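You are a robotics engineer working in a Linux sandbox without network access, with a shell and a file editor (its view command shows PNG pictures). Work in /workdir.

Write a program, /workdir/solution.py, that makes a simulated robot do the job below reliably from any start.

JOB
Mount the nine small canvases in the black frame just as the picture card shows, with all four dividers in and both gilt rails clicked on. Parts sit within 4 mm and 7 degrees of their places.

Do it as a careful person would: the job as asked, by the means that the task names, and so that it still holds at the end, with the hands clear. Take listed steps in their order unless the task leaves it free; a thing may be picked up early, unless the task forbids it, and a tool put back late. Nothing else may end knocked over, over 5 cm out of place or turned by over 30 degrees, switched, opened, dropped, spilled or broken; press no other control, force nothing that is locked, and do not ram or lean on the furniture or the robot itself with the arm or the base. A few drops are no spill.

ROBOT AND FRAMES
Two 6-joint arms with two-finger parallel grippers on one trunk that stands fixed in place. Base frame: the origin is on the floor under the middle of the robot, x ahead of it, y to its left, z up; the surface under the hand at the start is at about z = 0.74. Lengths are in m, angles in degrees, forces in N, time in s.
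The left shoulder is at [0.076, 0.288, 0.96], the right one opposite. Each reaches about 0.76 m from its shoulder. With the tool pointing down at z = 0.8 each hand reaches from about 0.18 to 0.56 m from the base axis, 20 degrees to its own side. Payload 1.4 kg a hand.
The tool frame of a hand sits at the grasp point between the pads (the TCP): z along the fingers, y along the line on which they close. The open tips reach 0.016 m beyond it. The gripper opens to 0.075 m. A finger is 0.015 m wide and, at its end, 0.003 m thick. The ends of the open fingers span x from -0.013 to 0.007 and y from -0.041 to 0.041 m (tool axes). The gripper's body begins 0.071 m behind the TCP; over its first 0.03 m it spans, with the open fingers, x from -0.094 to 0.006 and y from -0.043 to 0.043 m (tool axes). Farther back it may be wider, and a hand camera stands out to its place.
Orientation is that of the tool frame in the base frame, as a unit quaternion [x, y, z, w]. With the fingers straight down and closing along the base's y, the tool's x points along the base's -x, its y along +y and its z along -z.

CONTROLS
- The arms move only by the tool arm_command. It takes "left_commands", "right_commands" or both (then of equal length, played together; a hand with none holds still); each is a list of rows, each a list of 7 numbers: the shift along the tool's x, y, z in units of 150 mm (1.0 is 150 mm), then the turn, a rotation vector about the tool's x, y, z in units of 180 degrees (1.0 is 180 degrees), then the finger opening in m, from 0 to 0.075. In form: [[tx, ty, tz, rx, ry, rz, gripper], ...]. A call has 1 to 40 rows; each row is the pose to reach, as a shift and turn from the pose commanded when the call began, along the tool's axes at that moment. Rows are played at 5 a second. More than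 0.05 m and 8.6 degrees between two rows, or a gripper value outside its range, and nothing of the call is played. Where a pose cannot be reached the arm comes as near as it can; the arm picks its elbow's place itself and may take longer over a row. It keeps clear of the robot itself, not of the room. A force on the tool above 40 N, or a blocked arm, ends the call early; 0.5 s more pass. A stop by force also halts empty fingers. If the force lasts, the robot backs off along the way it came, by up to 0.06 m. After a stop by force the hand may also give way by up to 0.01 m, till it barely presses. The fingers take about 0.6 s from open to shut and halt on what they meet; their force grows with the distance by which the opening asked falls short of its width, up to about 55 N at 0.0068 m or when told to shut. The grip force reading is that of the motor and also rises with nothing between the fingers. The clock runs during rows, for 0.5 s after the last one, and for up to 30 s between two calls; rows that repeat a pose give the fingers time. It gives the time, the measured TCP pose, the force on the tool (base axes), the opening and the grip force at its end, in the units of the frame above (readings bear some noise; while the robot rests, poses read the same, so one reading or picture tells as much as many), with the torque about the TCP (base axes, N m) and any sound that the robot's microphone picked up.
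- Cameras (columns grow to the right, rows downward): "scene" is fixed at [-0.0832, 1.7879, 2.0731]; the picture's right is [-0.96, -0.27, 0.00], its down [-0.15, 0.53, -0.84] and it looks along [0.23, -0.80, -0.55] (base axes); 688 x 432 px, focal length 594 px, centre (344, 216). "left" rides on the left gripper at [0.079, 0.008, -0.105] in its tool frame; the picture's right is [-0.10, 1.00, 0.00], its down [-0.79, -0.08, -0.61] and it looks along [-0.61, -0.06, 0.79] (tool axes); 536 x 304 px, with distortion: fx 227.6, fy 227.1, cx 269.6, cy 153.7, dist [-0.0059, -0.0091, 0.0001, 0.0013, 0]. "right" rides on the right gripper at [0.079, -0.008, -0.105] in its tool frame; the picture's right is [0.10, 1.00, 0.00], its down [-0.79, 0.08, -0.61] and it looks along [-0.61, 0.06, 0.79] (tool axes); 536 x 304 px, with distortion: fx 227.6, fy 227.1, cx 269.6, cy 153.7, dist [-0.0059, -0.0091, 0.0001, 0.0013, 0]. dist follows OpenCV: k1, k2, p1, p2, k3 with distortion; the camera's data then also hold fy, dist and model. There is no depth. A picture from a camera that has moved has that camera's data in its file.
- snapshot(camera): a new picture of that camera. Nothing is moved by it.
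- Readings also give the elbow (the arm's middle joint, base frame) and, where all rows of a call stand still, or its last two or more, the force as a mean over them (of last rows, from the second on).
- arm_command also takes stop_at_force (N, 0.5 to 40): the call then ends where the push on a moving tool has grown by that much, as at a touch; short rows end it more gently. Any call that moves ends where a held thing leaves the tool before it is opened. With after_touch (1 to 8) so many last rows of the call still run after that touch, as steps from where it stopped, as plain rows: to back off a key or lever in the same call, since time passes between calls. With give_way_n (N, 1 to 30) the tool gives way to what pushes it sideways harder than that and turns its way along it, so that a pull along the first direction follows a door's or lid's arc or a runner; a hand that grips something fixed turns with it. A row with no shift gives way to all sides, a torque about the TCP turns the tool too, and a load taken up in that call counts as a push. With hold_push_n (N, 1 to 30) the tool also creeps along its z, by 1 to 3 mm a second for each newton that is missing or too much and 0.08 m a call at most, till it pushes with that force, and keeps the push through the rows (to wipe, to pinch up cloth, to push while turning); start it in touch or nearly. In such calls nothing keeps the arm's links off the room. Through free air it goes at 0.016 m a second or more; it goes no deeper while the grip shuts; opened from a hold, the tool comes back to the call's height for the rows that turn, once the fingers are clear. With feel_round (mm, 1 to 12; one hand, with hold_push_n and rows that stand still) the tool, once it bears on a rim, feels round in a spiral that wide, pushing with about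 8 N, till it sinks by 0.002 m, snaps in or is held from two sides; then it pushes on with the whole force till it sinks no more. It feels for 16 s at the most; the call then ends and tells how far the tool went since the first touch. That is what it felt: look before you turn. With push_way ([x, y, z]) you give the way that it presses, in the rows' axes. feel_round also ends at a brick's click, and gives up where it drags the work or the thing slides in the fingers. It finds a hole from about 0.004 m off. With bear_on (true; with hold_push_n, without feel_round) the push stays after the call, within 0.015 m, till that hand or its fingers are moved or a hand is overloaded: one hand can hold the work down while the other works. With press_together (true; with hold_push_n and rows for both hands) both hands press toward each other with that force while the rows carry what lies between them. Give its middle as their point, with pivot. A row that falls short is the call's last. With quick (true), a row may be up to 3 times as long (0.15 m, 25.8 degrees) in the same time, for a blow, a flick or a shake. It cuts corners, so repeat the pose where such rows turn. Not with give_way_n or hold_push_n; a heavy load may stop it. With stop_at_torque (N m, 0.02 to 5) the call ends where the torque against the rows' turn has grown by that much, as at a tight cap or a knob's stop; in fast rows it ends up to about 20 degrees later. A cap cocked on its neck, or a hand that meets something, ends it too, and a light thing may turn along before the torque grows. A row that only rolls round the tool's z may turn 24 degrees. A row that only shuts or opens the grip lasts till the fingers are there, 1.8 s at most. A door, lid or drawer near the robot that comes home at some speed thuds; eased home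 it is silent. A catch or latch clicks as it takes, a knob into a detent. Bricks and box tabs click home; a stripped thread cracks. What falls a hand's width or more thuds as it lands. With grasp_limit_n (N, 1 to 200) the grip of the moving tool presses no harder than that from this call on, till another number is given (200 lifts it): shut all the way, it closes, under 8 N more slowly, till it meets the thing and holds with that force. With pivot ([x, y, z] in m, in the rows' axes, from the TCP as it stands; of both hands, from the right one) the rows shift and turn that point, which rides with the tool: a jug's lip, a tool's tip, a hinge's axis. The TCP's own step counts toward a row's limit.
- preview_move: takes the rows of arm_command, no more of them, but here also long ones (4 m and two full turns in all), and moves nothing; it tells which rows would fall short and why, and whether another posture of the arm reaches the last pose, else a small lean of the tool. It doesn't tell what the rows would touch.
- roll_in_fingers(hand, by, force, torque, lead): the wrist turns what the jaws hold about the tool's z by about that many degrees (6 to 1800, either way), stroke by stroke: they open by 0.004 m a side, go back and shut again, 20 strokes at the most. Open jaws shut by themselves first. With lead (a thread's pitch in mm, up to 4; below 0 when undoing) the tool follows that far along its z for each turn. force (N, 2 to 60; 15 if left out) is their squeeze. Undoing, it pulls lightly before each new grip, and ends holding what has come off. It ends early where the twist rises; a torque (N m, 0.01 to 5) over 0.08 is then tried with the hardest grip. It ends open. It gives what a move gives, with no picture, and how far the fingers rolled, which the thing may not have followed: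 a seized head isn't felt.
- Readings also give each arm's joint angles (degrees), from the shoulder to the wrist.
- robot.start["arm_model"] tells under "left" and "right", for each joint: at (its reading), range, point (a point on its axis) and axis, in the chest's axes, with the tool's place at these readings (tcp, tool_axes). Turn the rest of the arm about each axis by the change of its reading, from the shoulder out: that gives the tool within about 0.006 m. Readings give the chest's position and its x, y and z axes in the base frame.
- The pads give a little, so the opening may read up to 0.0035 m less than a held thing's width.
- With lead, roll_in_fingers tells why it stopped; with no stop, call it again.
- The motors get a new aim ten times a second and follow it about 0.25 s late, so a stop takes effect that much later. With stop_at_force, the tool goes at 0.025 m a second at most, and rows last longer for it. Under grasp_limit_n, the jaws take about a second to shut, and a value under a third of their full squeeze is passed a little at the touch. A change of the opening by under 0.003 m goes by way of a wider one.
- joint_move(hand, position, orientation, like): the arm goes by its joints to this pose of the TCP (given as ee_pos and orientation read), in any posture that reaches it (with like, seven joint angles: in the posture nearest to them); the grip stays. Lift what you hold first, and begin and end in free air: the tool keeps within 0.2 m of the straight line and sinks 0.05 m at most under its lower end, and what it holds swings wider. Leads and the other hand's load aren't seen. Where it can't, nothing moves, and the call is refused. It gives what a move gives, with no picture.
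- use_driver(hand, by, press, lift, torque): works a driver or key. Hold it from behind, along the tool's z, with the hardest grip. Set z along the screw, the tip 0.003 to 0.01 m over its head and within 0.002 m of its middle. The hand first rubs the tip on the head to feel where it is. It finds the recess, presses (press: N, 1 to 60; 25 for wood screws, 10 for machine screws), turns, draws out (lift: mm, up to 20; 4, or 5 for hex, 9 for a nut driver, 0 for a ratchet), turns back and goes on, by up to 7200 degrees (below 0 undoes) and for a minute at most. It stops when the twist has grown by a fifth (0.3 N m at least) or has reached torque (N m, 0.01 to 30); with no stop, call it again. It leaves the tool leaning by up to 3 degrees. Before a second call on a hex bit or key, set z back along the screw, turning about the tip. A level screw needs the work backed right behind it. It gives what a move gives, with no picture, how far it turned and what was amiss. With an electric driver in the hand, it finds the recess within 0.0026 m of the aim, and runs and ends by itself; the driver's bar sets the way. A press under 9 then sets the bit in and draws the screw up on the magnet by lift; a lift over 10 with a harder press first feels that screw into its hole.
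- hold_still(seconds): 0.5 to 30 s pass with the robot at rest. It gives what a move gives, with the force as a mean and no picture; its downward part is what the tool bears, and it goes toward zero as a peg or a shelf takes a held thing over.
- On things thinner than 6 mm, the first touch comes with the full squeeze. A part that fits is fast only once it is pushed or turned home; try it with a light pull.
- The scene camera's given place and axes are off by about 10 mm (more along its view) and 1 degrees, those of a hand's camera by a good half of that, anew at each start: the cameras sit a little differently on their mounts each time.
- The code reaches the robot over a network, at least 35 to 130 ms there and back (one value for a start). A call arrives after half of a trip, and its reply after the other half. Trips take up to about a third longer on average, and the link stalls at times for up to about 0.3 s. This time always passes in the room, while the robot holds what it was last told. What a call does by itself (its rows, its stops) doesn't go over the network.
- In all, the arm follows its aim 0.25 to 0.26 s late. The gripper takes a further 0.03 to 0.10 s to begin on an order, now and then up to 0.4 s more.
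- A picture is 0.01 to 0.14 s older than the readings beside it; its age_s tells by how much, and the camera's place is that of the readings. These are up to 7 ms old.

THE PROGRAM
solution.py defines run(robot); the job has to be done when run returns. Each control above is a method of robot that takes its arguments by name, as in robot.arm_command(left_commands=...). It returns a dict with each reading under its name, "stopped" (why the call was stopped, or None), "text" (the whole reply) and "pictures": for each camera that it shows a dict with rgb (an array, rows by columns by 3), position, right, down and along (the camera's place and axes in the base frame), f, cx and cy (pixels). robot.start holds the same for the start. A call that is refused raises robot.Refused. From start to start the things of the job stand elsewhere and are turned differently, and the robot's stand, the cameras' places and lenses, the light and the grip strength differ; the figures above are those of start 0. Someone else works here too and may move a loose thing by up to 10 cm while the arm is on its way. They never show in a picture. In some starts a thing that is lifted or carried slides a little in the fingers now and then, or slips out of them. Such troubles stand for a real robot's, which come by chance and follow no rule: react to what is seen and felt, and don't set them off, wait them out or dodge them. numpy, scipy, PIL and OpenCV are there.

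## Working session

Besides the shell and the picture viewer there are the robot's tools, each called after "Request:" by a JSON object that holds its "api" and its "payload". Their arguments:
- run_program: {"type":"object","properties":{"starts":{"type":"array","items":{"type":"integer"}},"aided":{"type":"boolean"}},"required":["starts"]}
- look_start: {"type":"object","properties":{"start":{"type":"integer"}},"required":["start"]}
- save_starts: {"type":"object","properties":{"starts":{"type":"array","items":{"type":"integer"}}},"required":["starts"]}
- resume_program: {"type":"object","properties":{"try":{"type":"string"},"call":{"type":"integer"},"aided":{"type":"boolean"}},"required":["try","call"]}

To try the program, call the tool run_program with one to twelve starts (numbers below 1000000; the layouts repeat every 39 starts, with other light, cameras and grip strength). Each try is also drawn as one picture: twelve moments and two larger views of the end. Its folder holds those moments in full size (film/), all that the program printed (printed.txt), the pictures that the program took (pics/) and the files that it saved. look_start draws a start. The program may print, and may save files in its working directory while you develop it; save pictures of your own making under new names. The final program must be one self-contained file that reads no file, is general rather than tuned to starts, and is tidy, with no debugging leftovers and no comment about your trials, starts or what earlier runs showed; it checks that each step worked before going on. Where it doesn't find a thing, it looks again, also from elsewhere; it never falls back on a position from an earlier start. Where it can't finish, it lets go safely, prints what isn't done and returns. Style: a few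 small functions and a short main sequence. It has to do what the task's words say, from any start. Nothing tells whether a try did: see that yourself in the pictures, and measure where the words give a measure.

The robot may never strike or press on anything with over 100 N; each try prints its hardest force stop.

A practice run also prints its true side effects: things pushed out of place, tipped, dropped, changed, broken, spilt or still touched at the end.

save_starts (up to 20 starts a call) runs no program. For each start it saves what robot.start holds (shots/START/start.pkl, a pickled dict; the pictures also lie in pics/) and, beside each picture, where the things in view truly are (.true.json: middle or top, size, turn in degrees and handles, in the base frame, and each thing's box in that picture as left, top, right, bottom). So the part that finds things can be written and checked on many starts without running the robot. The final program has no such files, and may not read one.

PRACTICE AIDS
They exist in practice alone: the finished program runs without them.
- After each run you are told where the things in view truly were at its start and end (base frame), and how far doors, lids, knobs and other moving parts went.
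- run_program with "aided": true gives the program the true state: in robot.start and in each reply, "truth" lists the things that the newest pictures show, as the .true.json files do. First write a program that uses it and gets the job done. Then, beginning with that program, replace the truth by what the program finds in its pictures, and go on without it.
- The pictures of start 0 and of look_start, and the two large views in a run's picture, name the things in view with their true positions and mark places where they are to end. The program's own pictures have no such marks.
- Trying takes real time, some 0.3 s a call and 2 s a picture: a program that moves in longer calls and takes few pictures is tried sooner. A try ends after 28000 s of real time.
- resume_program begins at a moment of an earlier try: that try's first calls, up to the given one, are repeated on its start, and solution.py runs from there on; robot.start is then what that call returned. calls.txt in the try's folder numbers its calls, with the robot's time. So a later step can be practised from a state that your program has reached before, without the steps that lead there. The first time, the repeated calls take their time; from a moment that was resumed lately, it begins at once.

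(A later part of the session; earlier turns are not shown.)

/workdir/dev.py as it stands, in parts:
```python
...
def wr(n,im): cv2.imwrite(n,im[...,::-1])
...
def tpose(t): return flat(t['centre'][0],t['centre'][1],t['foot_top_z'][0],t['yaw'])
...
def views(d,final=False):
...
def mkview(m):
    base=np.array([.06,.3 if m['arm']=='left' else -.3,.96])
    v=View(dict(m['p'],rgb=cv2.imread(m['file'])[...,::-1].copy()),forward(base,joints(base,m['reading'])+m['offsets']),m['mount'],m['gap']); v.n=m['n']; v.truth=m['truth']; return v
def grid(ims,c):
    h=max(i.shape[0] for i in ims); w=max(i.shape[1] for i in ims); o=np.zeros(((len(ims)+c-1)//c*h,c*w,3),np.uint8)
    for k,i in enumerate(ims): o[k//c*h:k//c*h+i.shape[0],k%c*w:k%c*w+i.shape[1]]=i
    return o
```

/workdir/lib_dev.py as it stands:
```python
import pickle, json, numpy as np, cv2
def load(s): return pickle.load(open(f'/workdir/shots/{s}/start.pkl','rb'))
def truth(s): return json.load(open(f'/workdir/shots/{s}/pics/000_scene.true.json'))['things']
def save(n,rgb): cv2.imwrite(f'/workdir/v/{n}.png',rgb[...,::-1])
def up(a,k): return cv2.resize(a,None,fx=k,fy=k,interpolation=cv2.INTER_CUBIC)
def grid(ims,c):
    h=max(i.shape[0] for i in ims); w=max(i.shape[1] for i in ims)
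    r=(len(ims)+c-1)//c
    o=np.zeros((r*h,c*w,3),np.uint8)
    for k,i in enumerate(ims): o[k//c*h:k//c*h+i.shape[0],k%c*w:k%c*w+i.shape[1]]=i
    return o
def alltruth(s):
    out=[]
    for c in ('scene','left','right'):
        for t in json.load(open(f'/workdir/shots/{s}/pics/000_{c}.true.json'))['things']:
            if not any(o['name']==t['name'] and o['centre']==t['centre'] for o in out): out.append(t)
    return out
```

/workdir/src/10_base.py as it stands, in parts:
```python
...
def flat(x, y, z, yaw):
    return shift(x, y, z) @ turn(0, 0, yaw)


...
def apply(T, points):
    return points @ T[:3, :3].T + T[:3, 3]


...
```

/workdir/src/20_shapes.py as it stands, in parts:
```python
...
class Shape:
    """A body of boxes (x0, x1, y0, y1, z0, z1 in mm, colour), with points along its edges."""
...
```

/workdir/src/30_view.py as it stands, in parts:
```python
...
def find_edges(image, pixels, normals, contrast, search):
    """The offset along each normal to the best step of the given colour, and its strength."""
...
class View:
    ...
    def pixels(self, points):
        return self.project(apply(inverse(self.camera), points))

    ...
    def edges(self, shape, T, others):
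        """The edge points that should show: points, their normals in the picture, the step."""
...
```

Request:
{"api": "run_program", "payload": {"starts": [3,11,15,17,18,19,30,6], "aided": true}}

```text
start 3: the program ran to its end; ended at 144 s after 104 calls; force stops 0; side effects: none; picture: runs/015_start3/film.png
truly, at the start (base frame, m): floater frame middle [0.538, -0.135, 0.751], turned -90.0 degrees; short divider middle [0.518, 0.161, 0.757], turned -96.0 degrees; long divider middle [0.513, 0.117, 0.757], turned -96.0 degrees; short divider middle [0.509, 0.073, 0.757], turned -96.0 degrees; long divider middle [0.505, 0.029, 0.757], turned -96.0 degrees; moon canvas middle [0.542, -0.386, 0.751], turned 94.0 degrees; cloud canvas middle [0.448, -0.37, 0.751], turned -33.0 degrees; bird canvas middle [0.395, -0.524, 0.751], turned 69.0 degrees; mountain canvas middle [0.718, -0.571, 0.751], turned -134.0 degrees; sun canvas middle [0.503, -0.494, 0.751], turned -105.0 degrees; barn canvas middle [0.56, -0.309, 0.751], turned 125.0 degrees; lake canvas middle [0.602, -0.47, 0.751], turned -1.0 degrees; tree canvas middle [0.752, -0.354, 0.751], turned -67.0 degrees; field canvas middle [0.795, -0.458, 0.751], turned -36.0 degrees; gilt rail middle [0.476, 0.223, 0.747], turned -96.0 degrees; gilt rail middle [0.509, 0.341, 0.747], turned -104.0 degrees
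truly, at the end (base frame, m): floater frame middle [0.538, -0.135, 0.751], turned -90.0 degrees; short divider middle [0.518, 0.161, 0.757], turned -96.0 degrees; long divider middle [0.513, 0.117, 0.757], turned -96.0 degrees; short divider middle [0.509, 0.073, 0.757], turned -96.0 degrees; long divider middle [0.505, 0.029, 0.757], turned -96.0 degrees; moon canvas middle [0.542, -0.386, 0.751], turned 94.0 degrees; cloud canvas middle [0.448, -0.37, 0.751], turned -33.0 degrees; bird canvas middle [0.395, -0.524, 0.751], turned 69.0 degrees; mountain canvas middle [0.718, -0.571, 0.751], turned -134.0 degrees; sun canvas middle [0.503, -0.494, 0.751], turned -105.0 degrees; barn canvas middle [0.56, -0.309, 0.751], turned 125.0 degrees; lake canvas middle [0.602, -0.47, 0.751], turned -1.0 degrees; tree canvas middle [0.752, -0.354, 0.751], turned -67.0 degrees; field canvas middle [0.795, -0.458, 0.751], turned -36.0 degrees; gilt rail middle [0.476, 0.223, 0.747], turned -96.0 degrees; gilt rail middle [0.509, 0.341, 0.747], turned -104.0 degrees

start 11: the program ran to its end; ended at 150 s after 104 calls; force stops 0; side effects: none; picture: runs/015_start11/film.png
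truly, at the start (base frame, m): floater frame middle [0.438, 0.015, 0.751], turned -90.0 degrees; short divider middle [0.447, 0.309, 0.757], turned -93.0 degrees; long divider middle [0.445, 0.265, 0.757], turned -93.0 degrees; short divider middle [0.443, 0.221, 0.757], turned -93.0 degrees; long divider middle [0.441, 0.177, 0.757], turned -93.0 degrees; moon canvas middle [0.517, -0.295, 0.751], turned 144.0 degrees; cloud canvas middle [0.374, -0.306, 0.751], turned -20.0 degrees; bird canvas middle [0.261, -0.01, 0.751], turned 101.0 degrees; mountain canvas middle [0.494, -0.414, 0.751], turned 161.0 degrees; sun canvas middle [0.265, -0.295, 0.751], turned 19.0 degrees; barn canvas middle [0.399, -0.179, 0.751], turned 109.0 degrees; lake canvas middle [0.637, -0.338, 0.751], turned -133.0 degrees; tree canvas middle [0.541, -0.186, 0.751], turned 5.0 degrees; field canvas middle [0.305, -0.158, 0.751], turned -48.0 degrees; gilt rail middle [0.393, 0.378, 0.747], turned -89.0 degrees; gilt rail middle [0.523, 0.428, 0.747], turned 87.0 degrees
truly, at the end (base frame, m): floater frame middle [0.438, 0.015, 0.751], turned -90.0 degrees; short divider middle [0.447, 0.309, 0.757], turned -93.0 degrees; long divider middle [0.445, 0.265, 0.757], turned -93.0 degrees; short divider middle [0.443, 0.221, 0.757], turned -93.0 degrees; long divider middle [0.441, 0.177, 0.757], turned -93.0 degrees; moon canvas middle [0.517, -0.295, 0.751], turned 144.0 degrees; cloud canvas middle [0.374, -0.306, 0.751], turned -20.0 degrees; bird canvas middle [0.261, -0.01, 0.751], turned 101.0 degrees; mountain canvas middle [0.494, -0.414, 0.751], turned 161.0 degrees; sun canvas middle [0.265, -0.295, 0.751], turned 19.0 degrees; barn canvas middle [0.399, -0.179, 0.751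], turned 109.0 degrees; lake canvas middle [0.637, -0.338, 0.751], turned -133.0 degrees; tree canvas middle [0.541, -0.186, 0.751], turned 5.0 degrees; field canvas middle [0.305, -0.158, 0.751], turned -48.0 degrees; gilt rail middle [0.393, 0.378, 0.747], turned -89.0 degrees; gilt rail middle [0.523, 0.428, 0.747], turned 87.0 degrees

start 15: the program ran to its end; ended at 149 s after 106 calls; force stops 0; side effects: none; picture: runs/015_start15/film.png
truly, at the start (base frame, m): floater frame middle [0.462, -0.134, 0.751], turned -85.0 degrees; short divider middle [0.392, 0.175, 0.757], turned -88.0 degrees; long divider middle [0.394, 0.131, 0.757], turned -88.0 degrees; short divider middle [0.396, 0.087, 0.757], turned -88.0 degrees; long divider middle [0.398, 0.043, 0.757], turned -88.0 degrees; moon canvas middle [0.474, -0.462, 0.751], turned 119.0 degrees; cloud canvas middle [0.332, -0.583, 0.751], turned 78.0 degrees; bird canvas middle [0.596, -0.318, 0.751], turned 40.0 degrees; mountain canvas middle [0.709, -0.472, 0.751], turned 66.0 degrees; sun canvas middle [0.278, -0.416, 0.751], turned -56.0 degrees; barn canvas middle [0.403, -0.363, 0.751], turned -70.0 degrees; lake canvas middle [0.508, -0.566, 0.751], turned 29.0 degrees; tree canvas middle [0.27, -0.198, 0.751], turned -92.0 degrees; field canvas middle [0.485, -0.361, 0.751], turned -148.0 degrees; gilt rail middle [0.416, 0.315, 0.747], turned 83.0 degrees; gilt rail middle [0.55, 0.24, 0.747], turned 85.0 degrees
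truly, at the end (base frame, m): floater frame middle [0.462, -0.134, 0.751], turned -85.0 degrees; short divider middle [0.392, 0.175, 0.757], turned -88.0 degrees; long divider middle [0.394, 0.131, 0.757], turned -88.0 degrees; short divider middle [0.396, 0.087, 0.757], turned -88.0 degrees; long divider middle [0.398, 0.043, 0.757], turned -88.0 degrees; moon canvas middle [0.474, -0.462, 0.751], turned 119.0 degrees; cloud canvas middle [0.332, -0.583, 0.751], turned 78.0 degrees; bird canvas middle [0.596, -0.318, 0.751], turned 40.0 degrees; mountain canvas middle [0.709, -0.472, 0.751], turned 66.0 degrees; sun canvas middle [0.278, -0.416, 0.751], turned -56.0 degrees; lake canvas middle [0.508, -0.566, 0.751], turned 29.0 degrees; tree canvas middle [0.27, -0.198, 0.751], turned -92.0 degrees; field canvas middle [0.485, -0.361, 0.751], turned -148.0 degrees; gilt rail middle [0.416, 0.315, 0.747], turned 83.0 degrees; gilt rail middle [0.55, 0.24, 0.747], turned 85.0 degrees; divider rest middle [0.395, 0.109, 0.746], turned -88.0 degrees

start 17: the program ran to its end; ended at 143 s after 104 calls; force stops 0; side effects: none; picture: runs/015_start17/film.png
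truly, at the start (base frame, m): floater frame middle [0.438, -0.085, 0.751], turned -90.0 degrees; short divider middle [0.356, 0.217, 0.757], turned -94.0 degrees; long divider middle [0.353, 0.173, 0.757], turned -94.0 degrees; short divider middle [0.35, 0.129, 0.757], turned -94.0 degrees; long divider middle [0.346, 0.085, 0.757], turned -94.0 degrees; moon canvas middle [0.659, -0.441, 0.751], turned -75.0 degrees; cloud canvas middle [0.62, -0.302, 0.751], turned 137.0 degrees; bird canvas middle [0.314, -0.455, 0.751], turned -24.0 degrees; mountain canvas middle [0.42, -0.369, 0.751], turned -65.0 degrees; sun canvas middle [0.332, -0.26, 0.751], turned -81.0 degrees; barn canvas middle [0.576, -0.416, 0.751], turned 136.0 degrees; lake canvas middle [0.421, -0.458, 0.751], turned 125.0 degrees; tree canvas middle [0.467, -0.267, 0.751], turned 73.0 degrees; field canvas middle [0.282, -0.342, 0.751], turned -122.0 degrees; gilt rail middle [0.445, 0.291, 0.747], turned -89.0 degrees; gilt rail middle [0.405, 0.391, 0.747], turned 105.0 degrees
truly, at the end (base frame, m): floater frame middle [0.438, -0.085, 0.751], turned -90.0 degrees; short divider middle [0.356, 0.217, 0.757], turned -94.0 degrees; long divider middle [0.353, 0.173, 0.757], turned -94.0 degrees; short divider middle [0.35, 0.129, 0.757], turned -94.0 degrees; long divider middle [0.346, 0.085, 0.757], turned -94.0 degrees; moon canvas middle [0.659, -0.441, 0.751], turned -75.0 degrees; cloud canvas middle [0.62, -0.302, 0.751], turned 137.0 degrees; bird canvas middle [0.314, -0.455, 0.751], turned -24.0 degrees; mountain canvas middle [0.42, -0.369, 0.751], turned -65.0 degrees; sun canvas middle [0.332, -0.26, 0.751], turned -81.0 degrees; barn canvas middle [0.576, -0.416, 0.751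], turned 136.0 degrees; lake canvas middle [0.421, -0.458, 0.751], turned 125.0 degrees; tree canvas middle [0.467, -0.267, 0.751], turned 73.0 degrees; field canvas middle [0.282, -0.342, 0.751], turned -122.0 degrees; gilt rail middle [0.445, 0.291, 0.747], turned -89.0 degrees; gilt rail middle [0.405, 0.391, 0.747], turned 105.0 degrees

start 18: the program ran to its end; ended at 144 s after 104 calls; force stops 0; side effects: none; picture: runs/015_start18/film.png
truly, at the start (base frame, m): floater frame middle [0.338, -0.042, 0.751], turned -90.0 degrees; short divider middle [0.46, 0.254, 0.757], turned -90.0 degrees; long divider middle [0.459, 0.21, 0.757], turned -90.0 degrees; short divider middle [0.459, 0.166, 0.757], turned -90.0 degrees; long divider middle [0.459, 0.122, 0.757], turned -90.0 degrees; moon canvas middle [0.459, -0.337, 0.751], turned 73.0 degrees; cloud canvas middle [0.388, -0.471, 0.751], turned -70.0 degrees; bird canvas middle [0.42, -0.239, 0.751], turned -79.0 degrees; mountain canvas middle [0.625, -0.356, 0.751], turned -30.0 degrees; sun canvas middle [0.536, -0.252, 0.751], turned 59.0 degrees; barn canvas middle [0.326, -0.267, 0.751], turned 138.0 degrees; lake canvas middle [0.302, -0.478, 0.751], turned 19.0 degrees; tree canvas middle [0.532, 0.032, 0.751], turned 89.0 degrees; field canvas middle [0.386, -0.387, 0.751], turned -90.0 degrees; gilt rail middle [0.455, 0.336, 0.747], turned -76.0 degrees; gilt rail middle [0.314, 0.432, 0.747], turned 85.0 degrees
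truly, at the end (base frame, m): floater frame middle [0.338, -0.042, 0.751], turned -90.0 degrees; short divider middle [0.46, 0.254, 0.757], turned -90.0 degrees; long divider middle [0.459, 0.21, 0.757], turned -90.0 degrees; short divider middle [0.459, 0.166, 0.757], turned -90.0 degrees; long divider middle [0.459, 0.122, 0.757], turned -90.0 degrees; moon canvas middle [0.459, -0.337, 0.751], turned 73.0 degrees; bird canvas middle [0.42, -0.239, 0.751], turned -79.0 degrees; mountain canvas middle [0.625, -0.356, 0.751], turned -30.0 degrees; sun canvas middle [0.536, -0.252, 0.751], turned 59.0 degrees; barn canvas middle [0.326, -0.267, 0.751], turned 138.0 degrees; tree canvas middle [0.532, 0.032, 0.751], turned 89.0 degrees; field canvas middle [0.386, -0.387, 0.751], turned -90.0 degrees; gilt rail middle [0.455, 0.336, 0.747], turned -76.0 degrees; gilt rail middle [0.314, 0.432, 0.747], turned 85.0 degrees; picture card middle [0.706, 0.043, 0.873], turned -88.0 degrees; divider rest middle [0.459, 0.188, 0.746], turned -90.0 degrees

start 19: the program ran to its end; ended at 148 s after 104 calls; force stops 0; side effects: none; picture: runs/015_start19/film.png
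truly, at the start (base frame, m): floater frame middle [0.457, 0.074, 0.751], turned -90.0 degrees; short divider middle [0.438, 0.366, 0.757], turned -90.0 degrees; long divider middle [0.438, 0.322, 0.757], turned -90.0 degrees; short divider middle [0.438, 0.278, 0.757], turned -90.0 degrees; long divider middle [0.438, 0.234, 0.757], turned -90.0 degrees; moon canvas middle [0.509, -0.135, 0.751], turned 162.0 degrees; cloud canvas middle [0.36, -0.374, 0.751], turned 100.0 degrees; bird canvas middle [0.29, -0.052, 0.751], turned 94.0 degrees; mountain canvas middle [0.691, -0.237, 0.751], turned -96.0 degrees; sun canvas middle [0.385, -0.126, 0.751], turned 176.0 degrees; barn canvas middle [0.48, -0.318, 0.751], turned -20.0 degrees; lake canvas middle [0.269, -0.186, 0.751], turned 0.0 degrees; tree canvas middle [0.512, -0.232, 0.751], turned -113.0 degrees; field canvas middle [0.367, -0.285, 0.751], turned -111.0 degrees; gilt rail middle [0.368, 0.424, 0.747], turned 88.0 degrees; gilt rail middle [0.388, 0.535, 0.747], turned -65.0 degrees
truly, at the end (base frame, m): floater frame middle [0.457, 0.074, 0.751], turned -90.0 degrees; short divider middle [0.438, 0.366, 0.757], turned -90.0 degrees; long divider middle [0.438, 0.322, 0.757], turned -90.0 degrees; short divider middle [0.438, 0.278, 0.757], turned -90.0 degrees; long divider middle [0.438, 0.234, 0.757], turned -90.0 degrees; moon canvas middle [0.509, -0.135, 0.751], turned 162.0 degrees; cloud canvas middle [0.36, -0.374, 0.751], turned 100.0 degrees; bird canvas middle [0.29, -0.052, 0.751], turned 94.0 degrees; mountain canvas middle [0.691, -0.237, 0.751], turned -96.0 degrees; sun canvas middle [0.385, -0.126, 0.751], turned 176.0 degrees; barn canvas middle [0.48, -0.318, 0.751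], turned -20.0 degrees; lake canvas middle [0.269, -0.186, 0.751], turned 0.0 degrees; tree canvas middle [0.512, -0.232, 0.751], turned -113.0 degrees; field canvas middle [0.367, -0.285, 0.751], turned -111.0 degrees; gilt rail middle [0.368, 0.424, 0.747], turned 88.0 degrees; gilt rail middle [0.388, 0.535, 0.747], turned -65.0 degrees

start 30: the program ran to its end; ended at 146 s after 104 calls; force stops 0; side effects: none; picture: runs/015_start30/film.png
truly, at the start (base frame, m): floater frame middle [0.584, -0.089, 0.751], turned 2.0 degrees; short divider middle [0.535, 0.212, 0.757], turned -90.0 degrees; long divider middle [0.535, 0.168, 0.757], turned -90.0 degrees; short divider middle [0.535, 0.124, 0.757], turned -90.0 degrees; long divider middle [0.535, 0.08, 0.757], turned -90.0 degrees; moon canvas middle [0.678, -0.276, 0.751], turned 152.0 degrees; cloud canvas middle [0.461, -0.463, 0.751], turned 172.0 degrees; bird canvas middle [0.377, -0.171, 0.751], turned 170.0 degrees; mountain canvas middle [0.65, -0.531, 0.751], turned 172.0 degrees; sun canvas middle [0.432, -0.282, 0.751], turned 92.0 degrees; barn canvas middle [0.56, -0.301, 0.751], turned 137.0 degrees; lake canvas middle [0.555, -0.399, 0.751], turned 11.0 degrees; tree canvas middle [0.663, -0.362, 0.751], turned -5.0 degrees; field canvas middle [0.425, -0.357, 0.751], turned -103.0 degrees; gilt rail middle [0.578, 0.265, 0.747], turned -86.0 degrees; gilt rail middle [0.61, 0.37, 0.747], turned 77.0 degrees
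truly, at the end (base frame, m): floater frame middle [0.584, -0.089, 0.751], turned 2.0 degrees; short divider middle [0.535, 0.212, 0.757], turned -90.0 degrees; long divider middle [0.535, 0.168, 0.757], turned -90.0 degrees; short divider middle [0.535, 0.124, 0.757], turned -90.0 degrees; long divider middle [0.535, 0.08, 0.757], turned -90.0 degrees; moon canvas middle [0.678, -0.276, 0.751], turned 152.0 degrees; cloud canvas middle [0.461, -0.463, 0.751], turned 172.0 degrees; bird canvas middle [0.377, -0.171, 0.751], turned 170.0 degrees; mountain canvas middle [0.65, -0.531, 0.751], turned 172.0 degrees; sun canvas middle [0.432, -0.282, 0.751], turned 92.0 degrees; barn canvas middle [0.56, -0.301, 0.751], turned 137.0 degrees; lake canvas middle [0.555, -0.399, 0.751], turned 11.0 degrees; tree canvas middle [0.663, -0.362, 0.751], turned -5.0 degrees; field canvas middle [0.425, -0.357, 0.751], turned -103.0 degrees; gilt rail middle [0.578, 0.265, 0.747], turned -86.0 degrees; gilt rail middle [0.61, 0.37, 0.747], turned 77.0 degrees

start 6: the program ran to its end; ended at 158 s after 106 calls; force stops 0; side effects: none; picture: runs/015_start6/film.png
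truly, at the start (base frame, m): floater frame middle [0.476, -0.047, 0.751], turned 171.0 degrees; short divider middle [0.37, 0.342, 0.757], turned -89.0 degrees; long divider middle [0.371, 0.298, 0.757], turned -89.0 degrees; short divider middle [0.372, 0.254, 0.757], turned -89.0 degrees; long divider middle [0.373, 0.21, 0.757], turned -89.0 degrees; moon canvas middle [0.278, -0.015, 0.751], turned -92.0 degrees; cloud canvas middle [0.426, -0.383, 0.751], turned -83.0 degrees; bird canvas middle [0.5, -0.392, 0.751], turned -87.0 degrees; mountain canvas middle [0.579, -0.267, 0.751], turned -136.0 degrees; sun canvas middle [0.325, -0.398, 0.751], turned 172.0 degrees; barn canvas middle [0.374, -0.287, 0.751], turned 141.0 degrees; lake canvas middle [0.59, -0.383, 0.751], turned -82.0 degrees; tree canvas middle [0.29, -0.301, 0.751], turned 172.0 degrees; field canvas middle [0.271, -0.176, 0.751], turned -139.0 degrees; gilt rail middle [0.441, 0.137, 0.747], turned 97.0 degrees; gilt rail middle [0.615, 0.444, 0.747], turned -39.0 degrees
truly, at the end (base frame, m): floater frame middle [0.476, -0.047, 0.751], turned 171.0 degrees; short divider middle [0.37, 0.342, 0.757], turned -89.0 degrees; long divider middle [0.371, 0.298, 0.757], turned -89.0 degrees; short divider middle [0.372, 0.254, 0.757], turned -89.0 degrees; long divider middle [0.373, 0.21, 0.757], turned -89.0 degrees; cloud canvas middle [0.426, -0.383, 0.751], turned -83.0 degrees; bird canvas middle [0.5, -0.392, 0.751], turned -87.0 degrees; mountain canvas middle [0.579, -0.267, 0.751], turned -136.0 degrees; sun canvas middle [0.325, -0.398, 0.751], turned 172.0 degrees; barn canvas middle [0.374, -0.287, 0.751], turned 141.0 degrees; lake canvas middle [0.59, -0.383, 0.751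], turned -82.0 degrees; tree canvas middle [0.29, -0.301, 0.751], turned 172.0 degrees; gilt rail middle [0.441, 0.137, 0.747], turned 97.0 degrees; gilt rail middle [0.615, 0.444, 0.747], turned -39.0 degrees; divider rest middle [0.372, 0.276, 0.746], turned -89.0 degrees; canvas ledge middle [0.359, 0.66, 0.749], turned -90.0 degrees
```

```bash
cd /workdir; tail -qn1 runs/015_*/log.txt; cat > t9.py <<'E'
exec(open('/workdir/dev.py').read())
ims=[]
for s in (11,15,17,18,19):
    V=views(f'runs/015_start{s}',True)
    S=[m for m in V if m['tag']=='survey']
    ims+=[cv2.imread(S[k]['file'])[...,::-1] for k in (5,6,11)]
wr('v/s8.png',grid(ims,3))
for s in (3,11,15,17,18,19,30,6):
    V=views(f'runs/015_start{s}',True); c=[t for m in V for t in m['truth'] if t['name']=='picture card']
    print(s,c[0]['centre'],c[0]['size'],c[0]['yaw'],c[0].get('tilt'),c[0]['foot_top_z'])
E
python3 t9.py
```

```text
real 120.43526434898376 sim 149.5
real 117.29456686973572 sim 149.4
real 114.10021448135376 sim 142.7
real 116.22656536102295 sim 144.4
real 114.70231771469116 sim 148.2
real 114.37887620925903 sim 144.0
real 117.54141044616699 sim 146.1
real 121.23115992546082 sim 158.1Traceback (most recent call last):
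  File "/workdir/t9.py", line 10, in <module>
    print(s,c[0]['centre'],c[0]['size'],c[0]['yaw'],c[0].get('tilt'),c[0]['foot_top_z'])
            ~^^^
IndexError: list index out of range
```

View /workdir/v/s8.png

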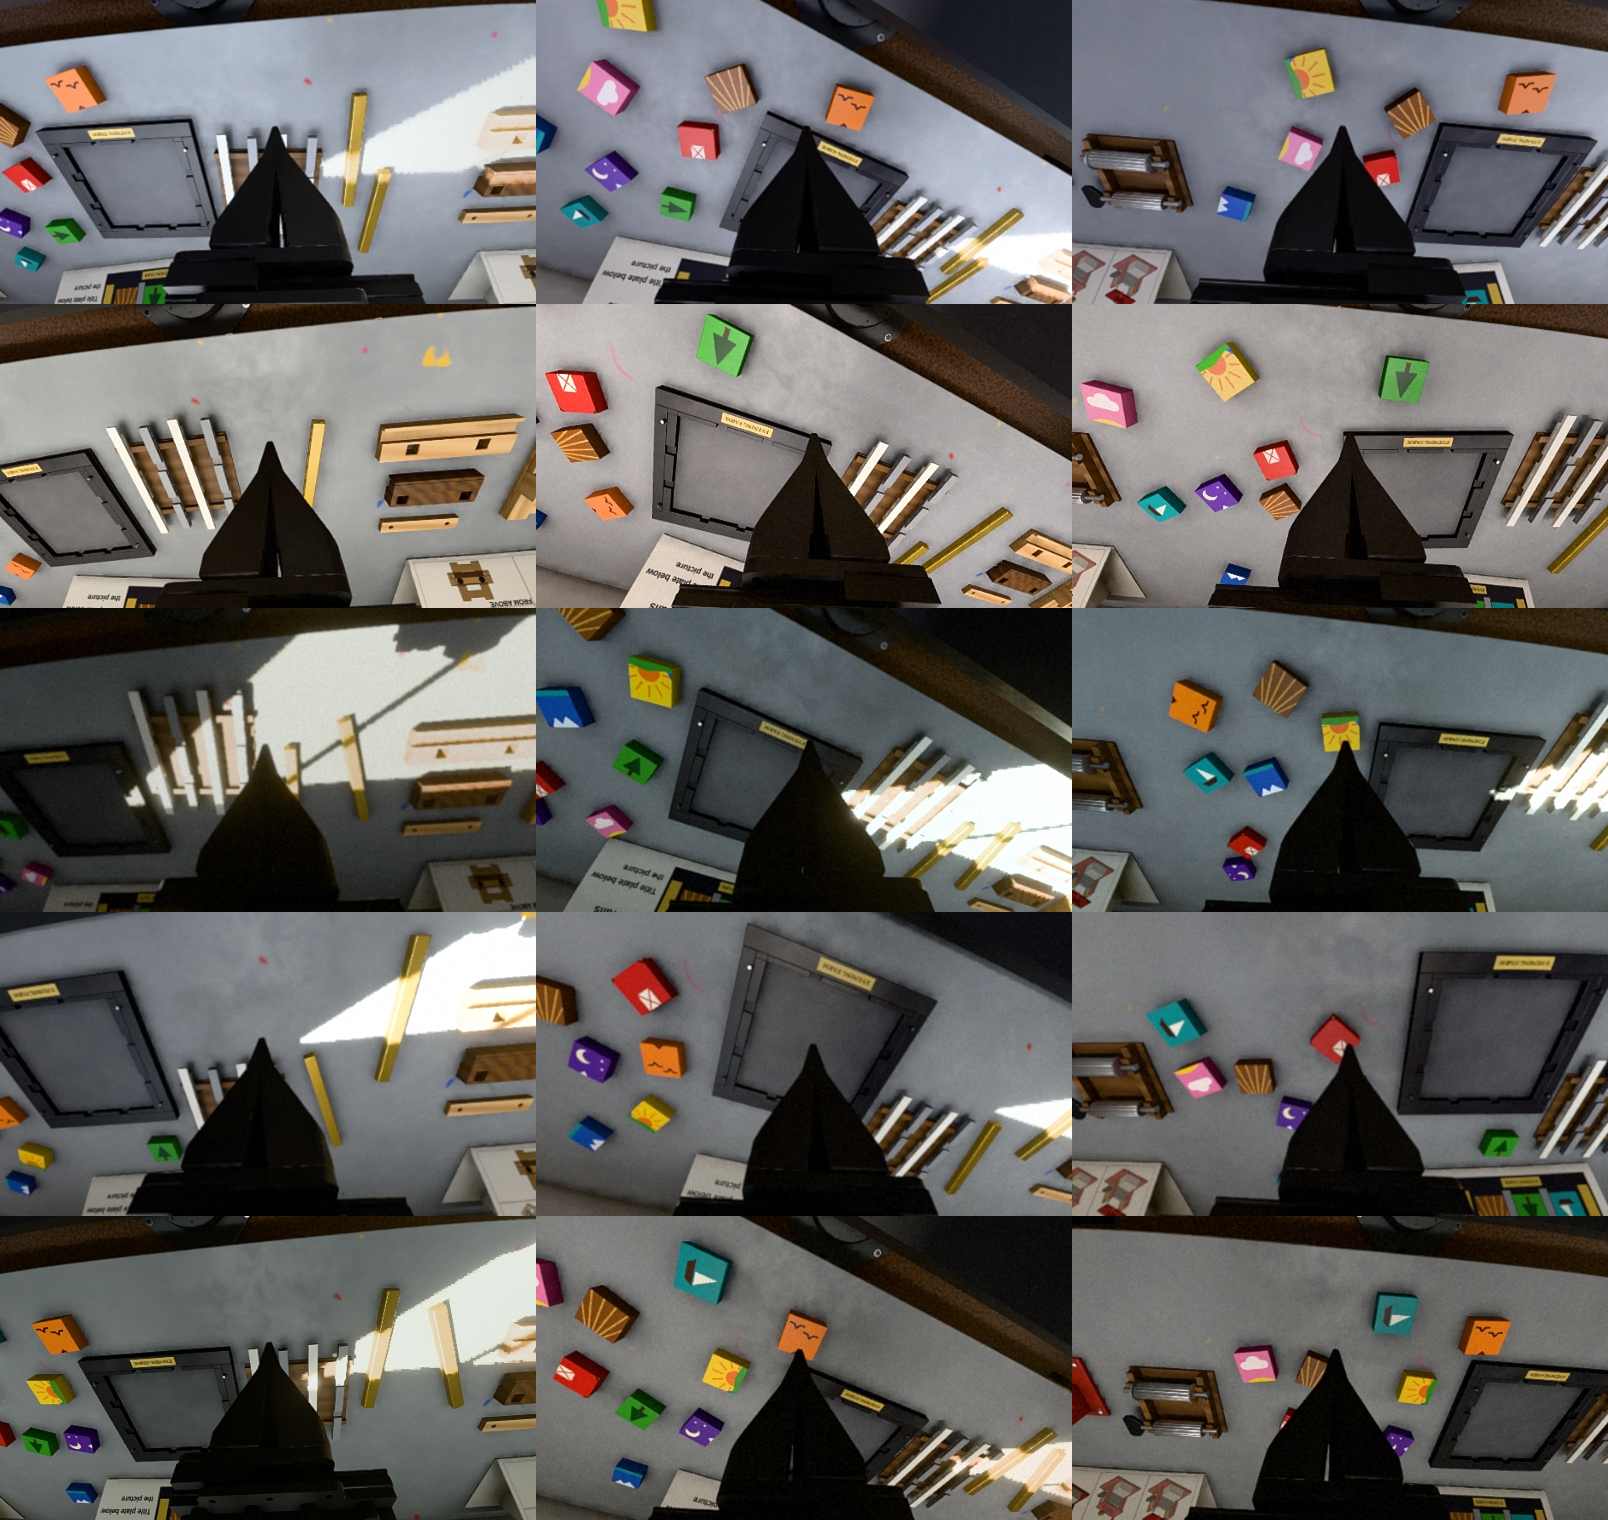

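```bash
cd /workdir; cat > t9.py <<'E'
exec(open('/workdir/dev.py').read())
ims=[]
for s in (17,19,11):
    V=views(f'runs/015_start{s}',True)
    S=[m for m in V if m['tag']=='close' and m['arm']=='left']
    ims+=[cv2.imread(m['file'])[...,::-1] for m in (S if s==17 else S[-3:])]
wr('v/s8.png',grid(ims,3))
for s in (3,11,15,17,18,19,30,6):
    V=views(f'runs/015_start{s}',True); c=[t for m in V for t in m['truth'] if t['name']=='picture card']
    if c: print(s,c[0]['centre'],c[0]['size'],c[0]['yaw'],c[0].get('tilt'),c[0]['foot_top_z'])
    else: print(s,set(t['name'] for m in V for t in m['truth']))
from lib_dev import load
ims=[load(s)['pictures']['scene']['rgb'][130:350,180:420] for s in range(39)]
wr('v/s8b.png',grid(ims,7))
E
python3 t9.py
```

```text
3 {'cloud canvas', 'barn canvas', 'floater frame', 'short divider', 'bird canvas', 'tree canvas', 'field canvas', 'sun canvas', 'mountain canvas', 'gilt rail', 'moon canvas', 'lake canvas', 'long divider'}
11 {'cloud canvas', 'barn canvas', 'floater frame', 'short divider', 'bird canvas', 'tree canvas', 'field canvas', 'sun canvas', 'mountain canvas', 'gilt rail', 'moon canvas', 'lake canvas', 'long divider'}
15 [0.761, -0.027, 0.873] [0.42, 0.193, 0.265] -96.0 0 [0.74, 1.005]
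17 {'cloud canvas', 'barn canvas', 'floater frame', 'short divider', 'bird canvas', 'tree canvas', 'field canvas', 'sun canvas', 'mountain canvas', 'gilt rail', 'moon canvas', 'lake canvas', 'long divider'}
18 {'cloud canvas', 'barn canvas', 'floater frame', 'short divider', 'bird canvas', 'tree canvas', 'field canvas', 'sun canvas', 'mountain canvas', 'gilt rail', 'moon canvas', 'lake canvas', 'long divider'}
19 {'cloud canvas', 'barn canvas', 'floater frame', 'short divider', 'bird canvas', 'tree canvas', 'field canvas', 'sun canvas', 'mountain canvas', 'gilt rail', 'moon canvas', 'lake canvas', 'long divider'}
30 {'cloud canvas', 'barn canvas', 'floater frame', 'short divider', 'bird canvas', 'tree canvas', 'field canvas', 'sun canvas', 'mountain canvas', 'gilt rail', 'moon canvas', 'lake canvas', 'long divider'}
6 [0.765, -0.031, 0.873] [0.42, 0.193, 0.265] -89.0 0 [0.74, 1.005]
```

View /workdir/v/s8.png

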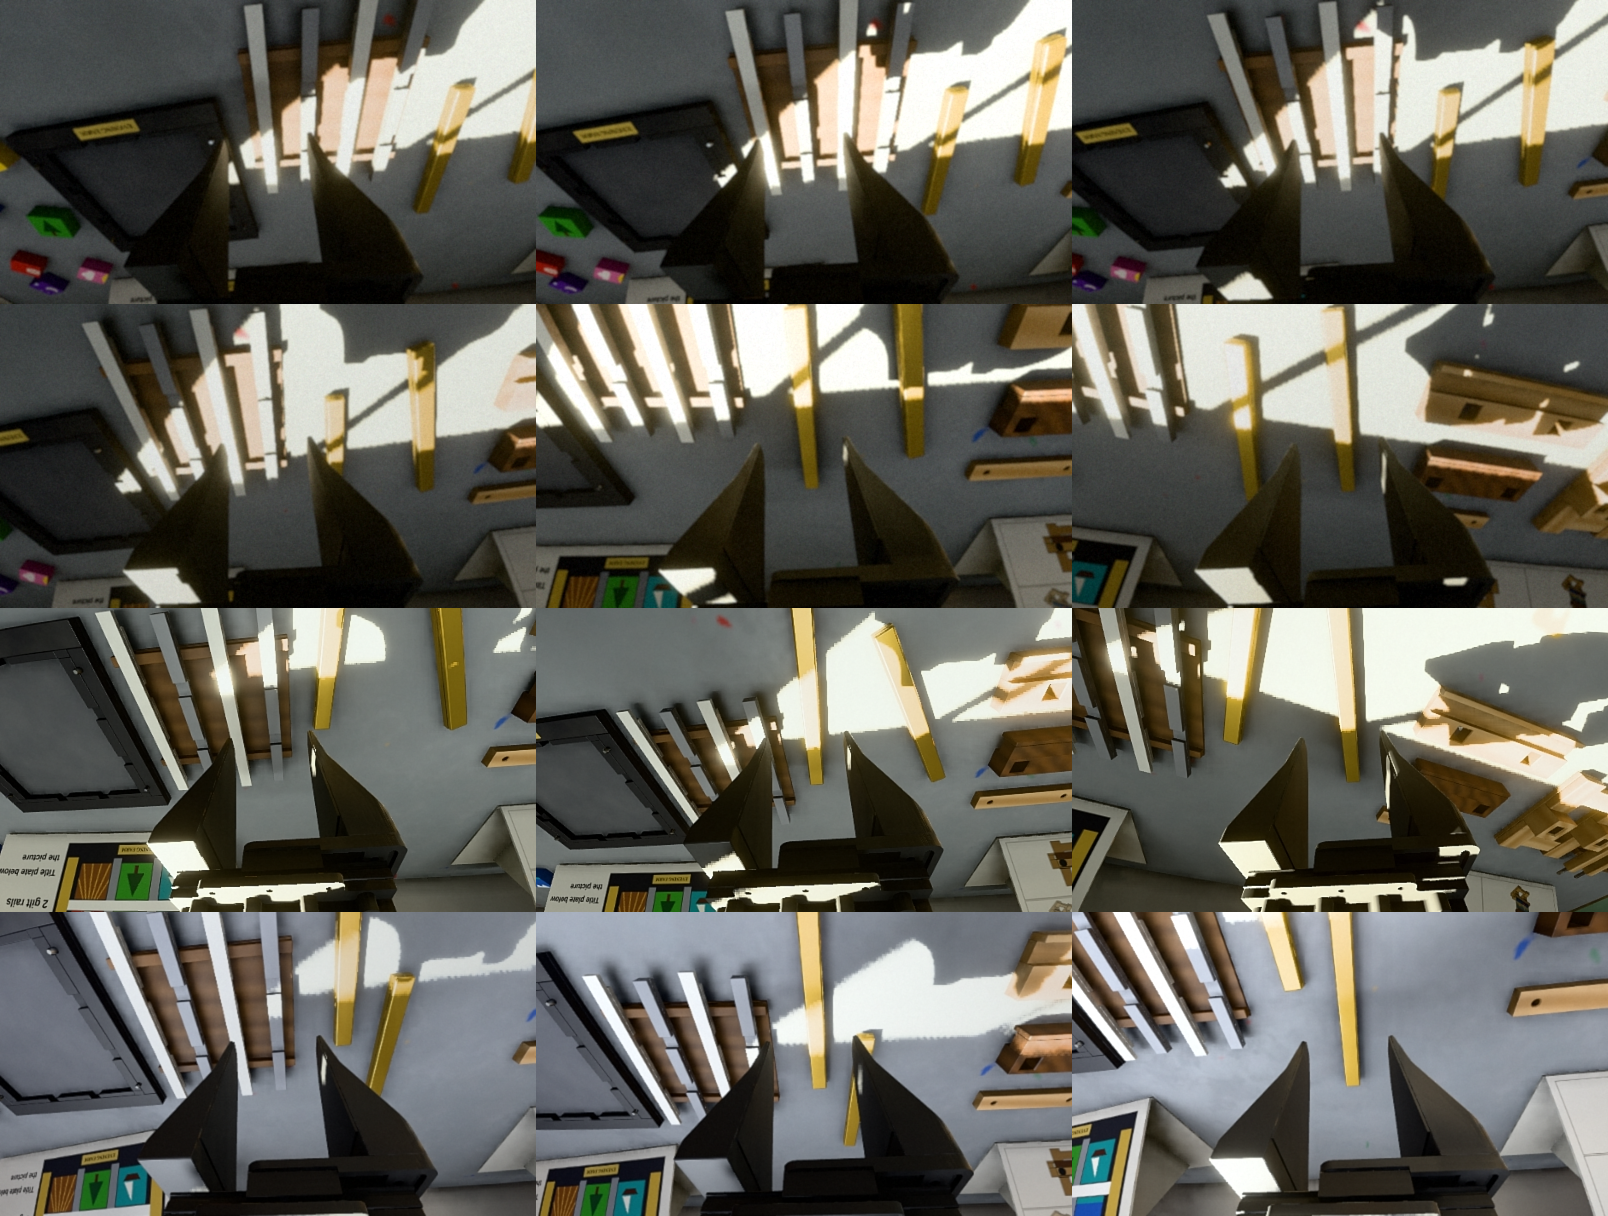

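View /workdir/v/s8b.png

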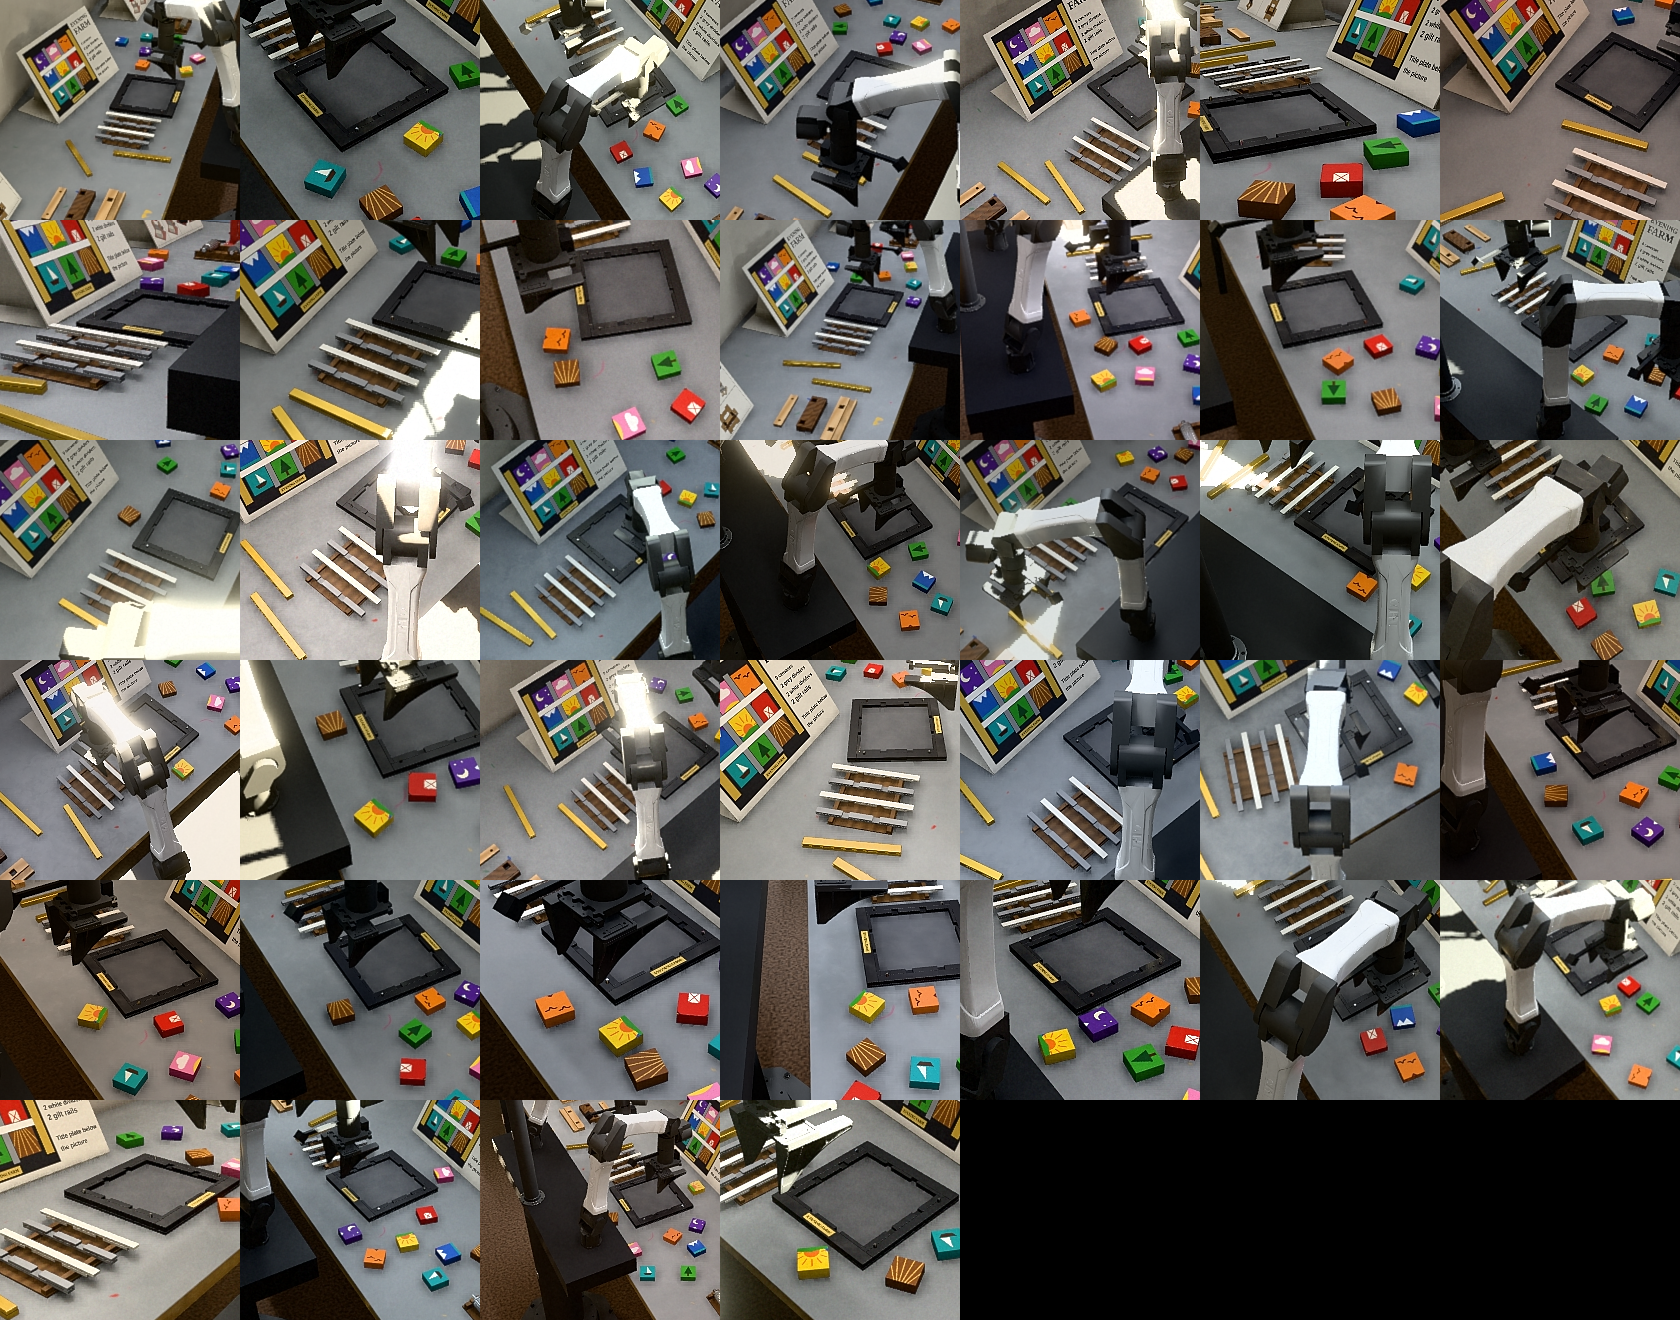

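```bash
cd /workdir; cat > data.py <<'E'
exec(open('/workdir/dev.py').read())
RUNS=['runs/014_start8']+[f'runs/015_start{s}' for s in (3,11,15,17,18,19,30,6)]
def world(V):
    seen=[]
    for t in (t for m in V for t in m['truth']):
        if not any(o['name']==t['name'] and np.linalg.norm(np.subtract(o['centre'],t['centre']))<.02 for o in seen): seen.append(t)
    return seen
def restpose(W):
    d=[t for t in W if 'divider' in t['name'] and 'rest' not in t['name']]; c=np.mean([t['centre'] for t in d],0); return flat(c[0],c[1],BENCH,d[0]['yaw'])
E
cat > t11.py <<'E'
exec(open('/workdir/data.py').read())
import collections
COL=dict(moon=(90,35,150),cloud=(225,115,170),bird=(225,120,35),mountain=(35,80,185),sun=(225,195,40),barn=(195,35,35),lake=(20,140,145),tree=(50,155,50),field=(130,75,35))
CAN={k:Shape([(-25,25,-25,25,0,22,c)],.002) for k,c in COL.items()}
res=collections.defaultdict(list); dz=collections.defaultdict(list)
for d in RUNS:
    V=views(d,True); W=world(V); Rp=restpose(W)
    for m in V:
        if m['tag'] not in('close','calib'): continue
        v=mkview(m)
        for t in W:
            n=t['name']; T=tpose(t)
            S={'short divider':SHORT,'long divider':LONG,'gilt rail':RAIL,'floater frame':FRAME}.get(n) or CAN.get(n.split()[0])
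            if S is None or (S is FRAME)!=(m['tag']=='calib'): continue
            uv=v.pixels(T[:3,3][None])[0]
            if S is not FRAME and not(170<uv[0]<370 and 30<uv[1]<130): continue
            o=[(REST,Rp)] if 'divider' in n else []
            Q,q=v.fit(S,T,[.005,.005,.0003,.1,.1,2],o)
            if q<.4: continue
            Z,_=v.fit(S,Q,[.005,.005,.02,.3,.3,2],o,searches=(3,2,2,2)); key=n.split()[1] if 'canvas' in n else n
            dz[key].append(((Z[2,3]-T[2,3])*1000,q,*((Q-T)[:2,3]*1000)))
            P,N,C=v.edges(S,Q,o); U=v.pixels(apply(Q,P)); off,st=find_edges(v.sharp,U,N,C,2.5)
            for p,nn,u,of,s in zip(P,N,U,off,st):
                if s<15: continue
                i=np.flatnonzero((S.points==p).all(1))[0]; ax=S.tangents[i].argmax()
                if ax==2: continue
                out=np.zeros(3); out[1-ax]=np.sign(p[1-ax])*.001
                g=(v.pixels(apply(Q,(p+out)[None]))[0]-u)@nn
                if abs(g)>.3: res[(key,'xy'[1-ax],round(abs(p[1-ax])*1000,1),round(p[2]*1000))].append((of/g,of*np.sign(g)))
for k in sorted(res):
    if len(res[k])>150: a=np.array(res[k]); print(k,len(a),'mm %.2f px %.2f iqr %.2f'%(np.median(a[:,0]),np.median(a[:,1]),np.subtract(*np.percentile(a[:,1],[75,25]))))
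for k in dz: a=np.array(dz[k]); print(k,len(a),np.median(a,0),a.std(0))
E
python3 t11.py
```

```text
('canvas', 'x', np.float64(25.0), 0) 1322 mm -0.12 px -0.14 iqr 0.27
('canvas', 'x', np.float64(25.0), 22) 2986 mm -0.05 px -0.06 iqr 0.46
('canvas', 'y', np.float64(25.0), 0) 1354 mm -0.09 px -0.10 iqr 0.31
('canvas', 'y', np.float64(25.0), 22) 2541 mm -0.02 px -0.03 iqr 0.48
('floater frame', 'x', np.float64(25.5), 6) 276 mm -0.07 px -0.05 iqr 0.33
('floater frame', 'x', np.float64(25.5), 16) 461 mm 0.23 px 0.16 iqr 0.52
('floater frame', 'x', np.float64(35.3), 16) 1580 mm 0.16 px 0.12 iqr 0.39
('floater frame', 'x', np.float64(40.5), 6) 212 mm 0.41 px 0.31 iqr 0.42
('floater frame', 'x', np.float64(40.5), 16) 437 mm -0.09 px -0.07 iqr 0.54
('floater frame', 'x', np.float64(92.5), 6) 4185 mm 0.55 px 0.32 iqr 0.40
('floater frame', 'x', np.float64(92.5), 11) 737 mm -0.08 px -0.06 iqr 0.61
('floater frame', 'x', np.float64(92.5), 16) 6194 mm -0.11 px -0.08 iqr 0.44
('floater frame', 'x', np.float64(105.5), 11) 258 mm -0.33 px -0.23 iqr 0.43
('floater frame', 'x', np.float64(105.5), 16) 684 mm 0.13 px 0.10 iqr 0.67
('floater frame', 'x', np.float64(122.0), 0) 3846 mm -0.03 px -0.03 iqr 0.29
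('floater frame', 'x', np.float64(122.0), 16) 9790 mm -0.05 px -0.05 iqr 0.23
('floater frame', 'y', np.float64(25.5), 11) 242 mm 0.66 px 0.51 iqr 0.37
('floater frame', 'y', np.float64(25.5), 16) 411 mm 0.07 px 0.04 iqr 0.46
('floater frame', 'y', np.float64(40.5), 11) 277 mm -0.61 px -0.45 iqr 0.44
('floater frame', 'y', np.float64(40.5), 16) 462 mm -0.06 px -0.04 iqr 0.39
('floater frame', 'y', np.float64(92.5), 6) 10186 mm 0.39 px 0.22 iqr 0.33
('floater frame', 'y', np.float64(92.5), 16) 5753 mm -0.16 px -0.12 iqr 0.48
('floater frame', 'y', np.float64(99.5), 6) 436 mm 0.12 px 0.07 iqr 0.45
('floater frame', 'y', np.float64(99.5), 16) 836 mm 0.01 px 0.01 iqr 0.65
('floater frame', 'y', np.float64(103.8), 16) 3610 mm -0.04 px -0.04 iqr 0.25
('floater frame', 'y', np.float64(118.3), 16) 3534 mm 0.10 px 0.09 iqr 0.32
('floater frame', 'y', np.float64(122.0), 0) 3767 mm -0.03 px -0.03 iqr 0.23
('floater frame', 'y', np.float64(122.0), 16) 9092 mm -0.22 px -0.16 iqr 0.41
('gilt rail', 'x', np.float64(9.0), 0) 521 mm -0.04 px -0.03 iqr 0.36
('gilt rail', 'x', np.float64(9.0), 14) 3365 mm -0.38 px -0.37 iqr 0.57
('long divider', 'x', np.float64(7.0), 0) 882 mm -0.86 px -0.88 iqr 1.94
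('long divider', 'x', np.float64(7.0), 5) 152 mm -0.43 px -0.36 iqr 2.20
('long divider', 'x', np.float64(7.0), 10) 7245 mm -0.14 px -0.14 iqr 0.21
('long divider', 'y', np.float64(104.0), 10) 248 mm -0.02 px -0.02 iqr 0.14
('short divider', 'x', np.float64(7.0), 0) 769 mm -0.33 px -0.33 iqr 1.89
('short divider', 'x', np.float64(7.0), 5) 807 mm -0.10 px -0.10 iqr 0.43
('short divider', 'x', np.float64(7.0), 10) 5278 mm -0.30 px -0.30 iqr 0.60
('short divider', 'y', np.float64(25.0), 5) 163 mm 0.06 px 0.06 iqr 0.49
('short divider', 'y', np.float64(25.0), 10) 168 mm -0.55 px -0.55 iqr 0.54
('short divider', 'y', np.float64(41.0), 5) 192 mm -0.27 px -0.19 iqr 0.20
('short divider', 'y', np.float64(41.0), 10) 206 mm -0.02 px -0.01 iqr 0.28
floater frame 135 [-0.01  0.91  0.14 -0.36] [0.71 0.14 7.09 5.55]
long divider 52 [-5.18  0.83 -1.79  0.43] [2.5  0.12 5.44 3.25]
short divider 52 [-9.14  0.7  -1.36  0.91] [5.44 0.15 5.56 3.26]
gilt rail 21 [-8.77  0.75  0.28  4.25] [3.17 0.16 5.41 3.27]
canvas 71 [-2.11  0.91 -2.06 -0.96] [1.93 0.17 6.47 4.36]
```

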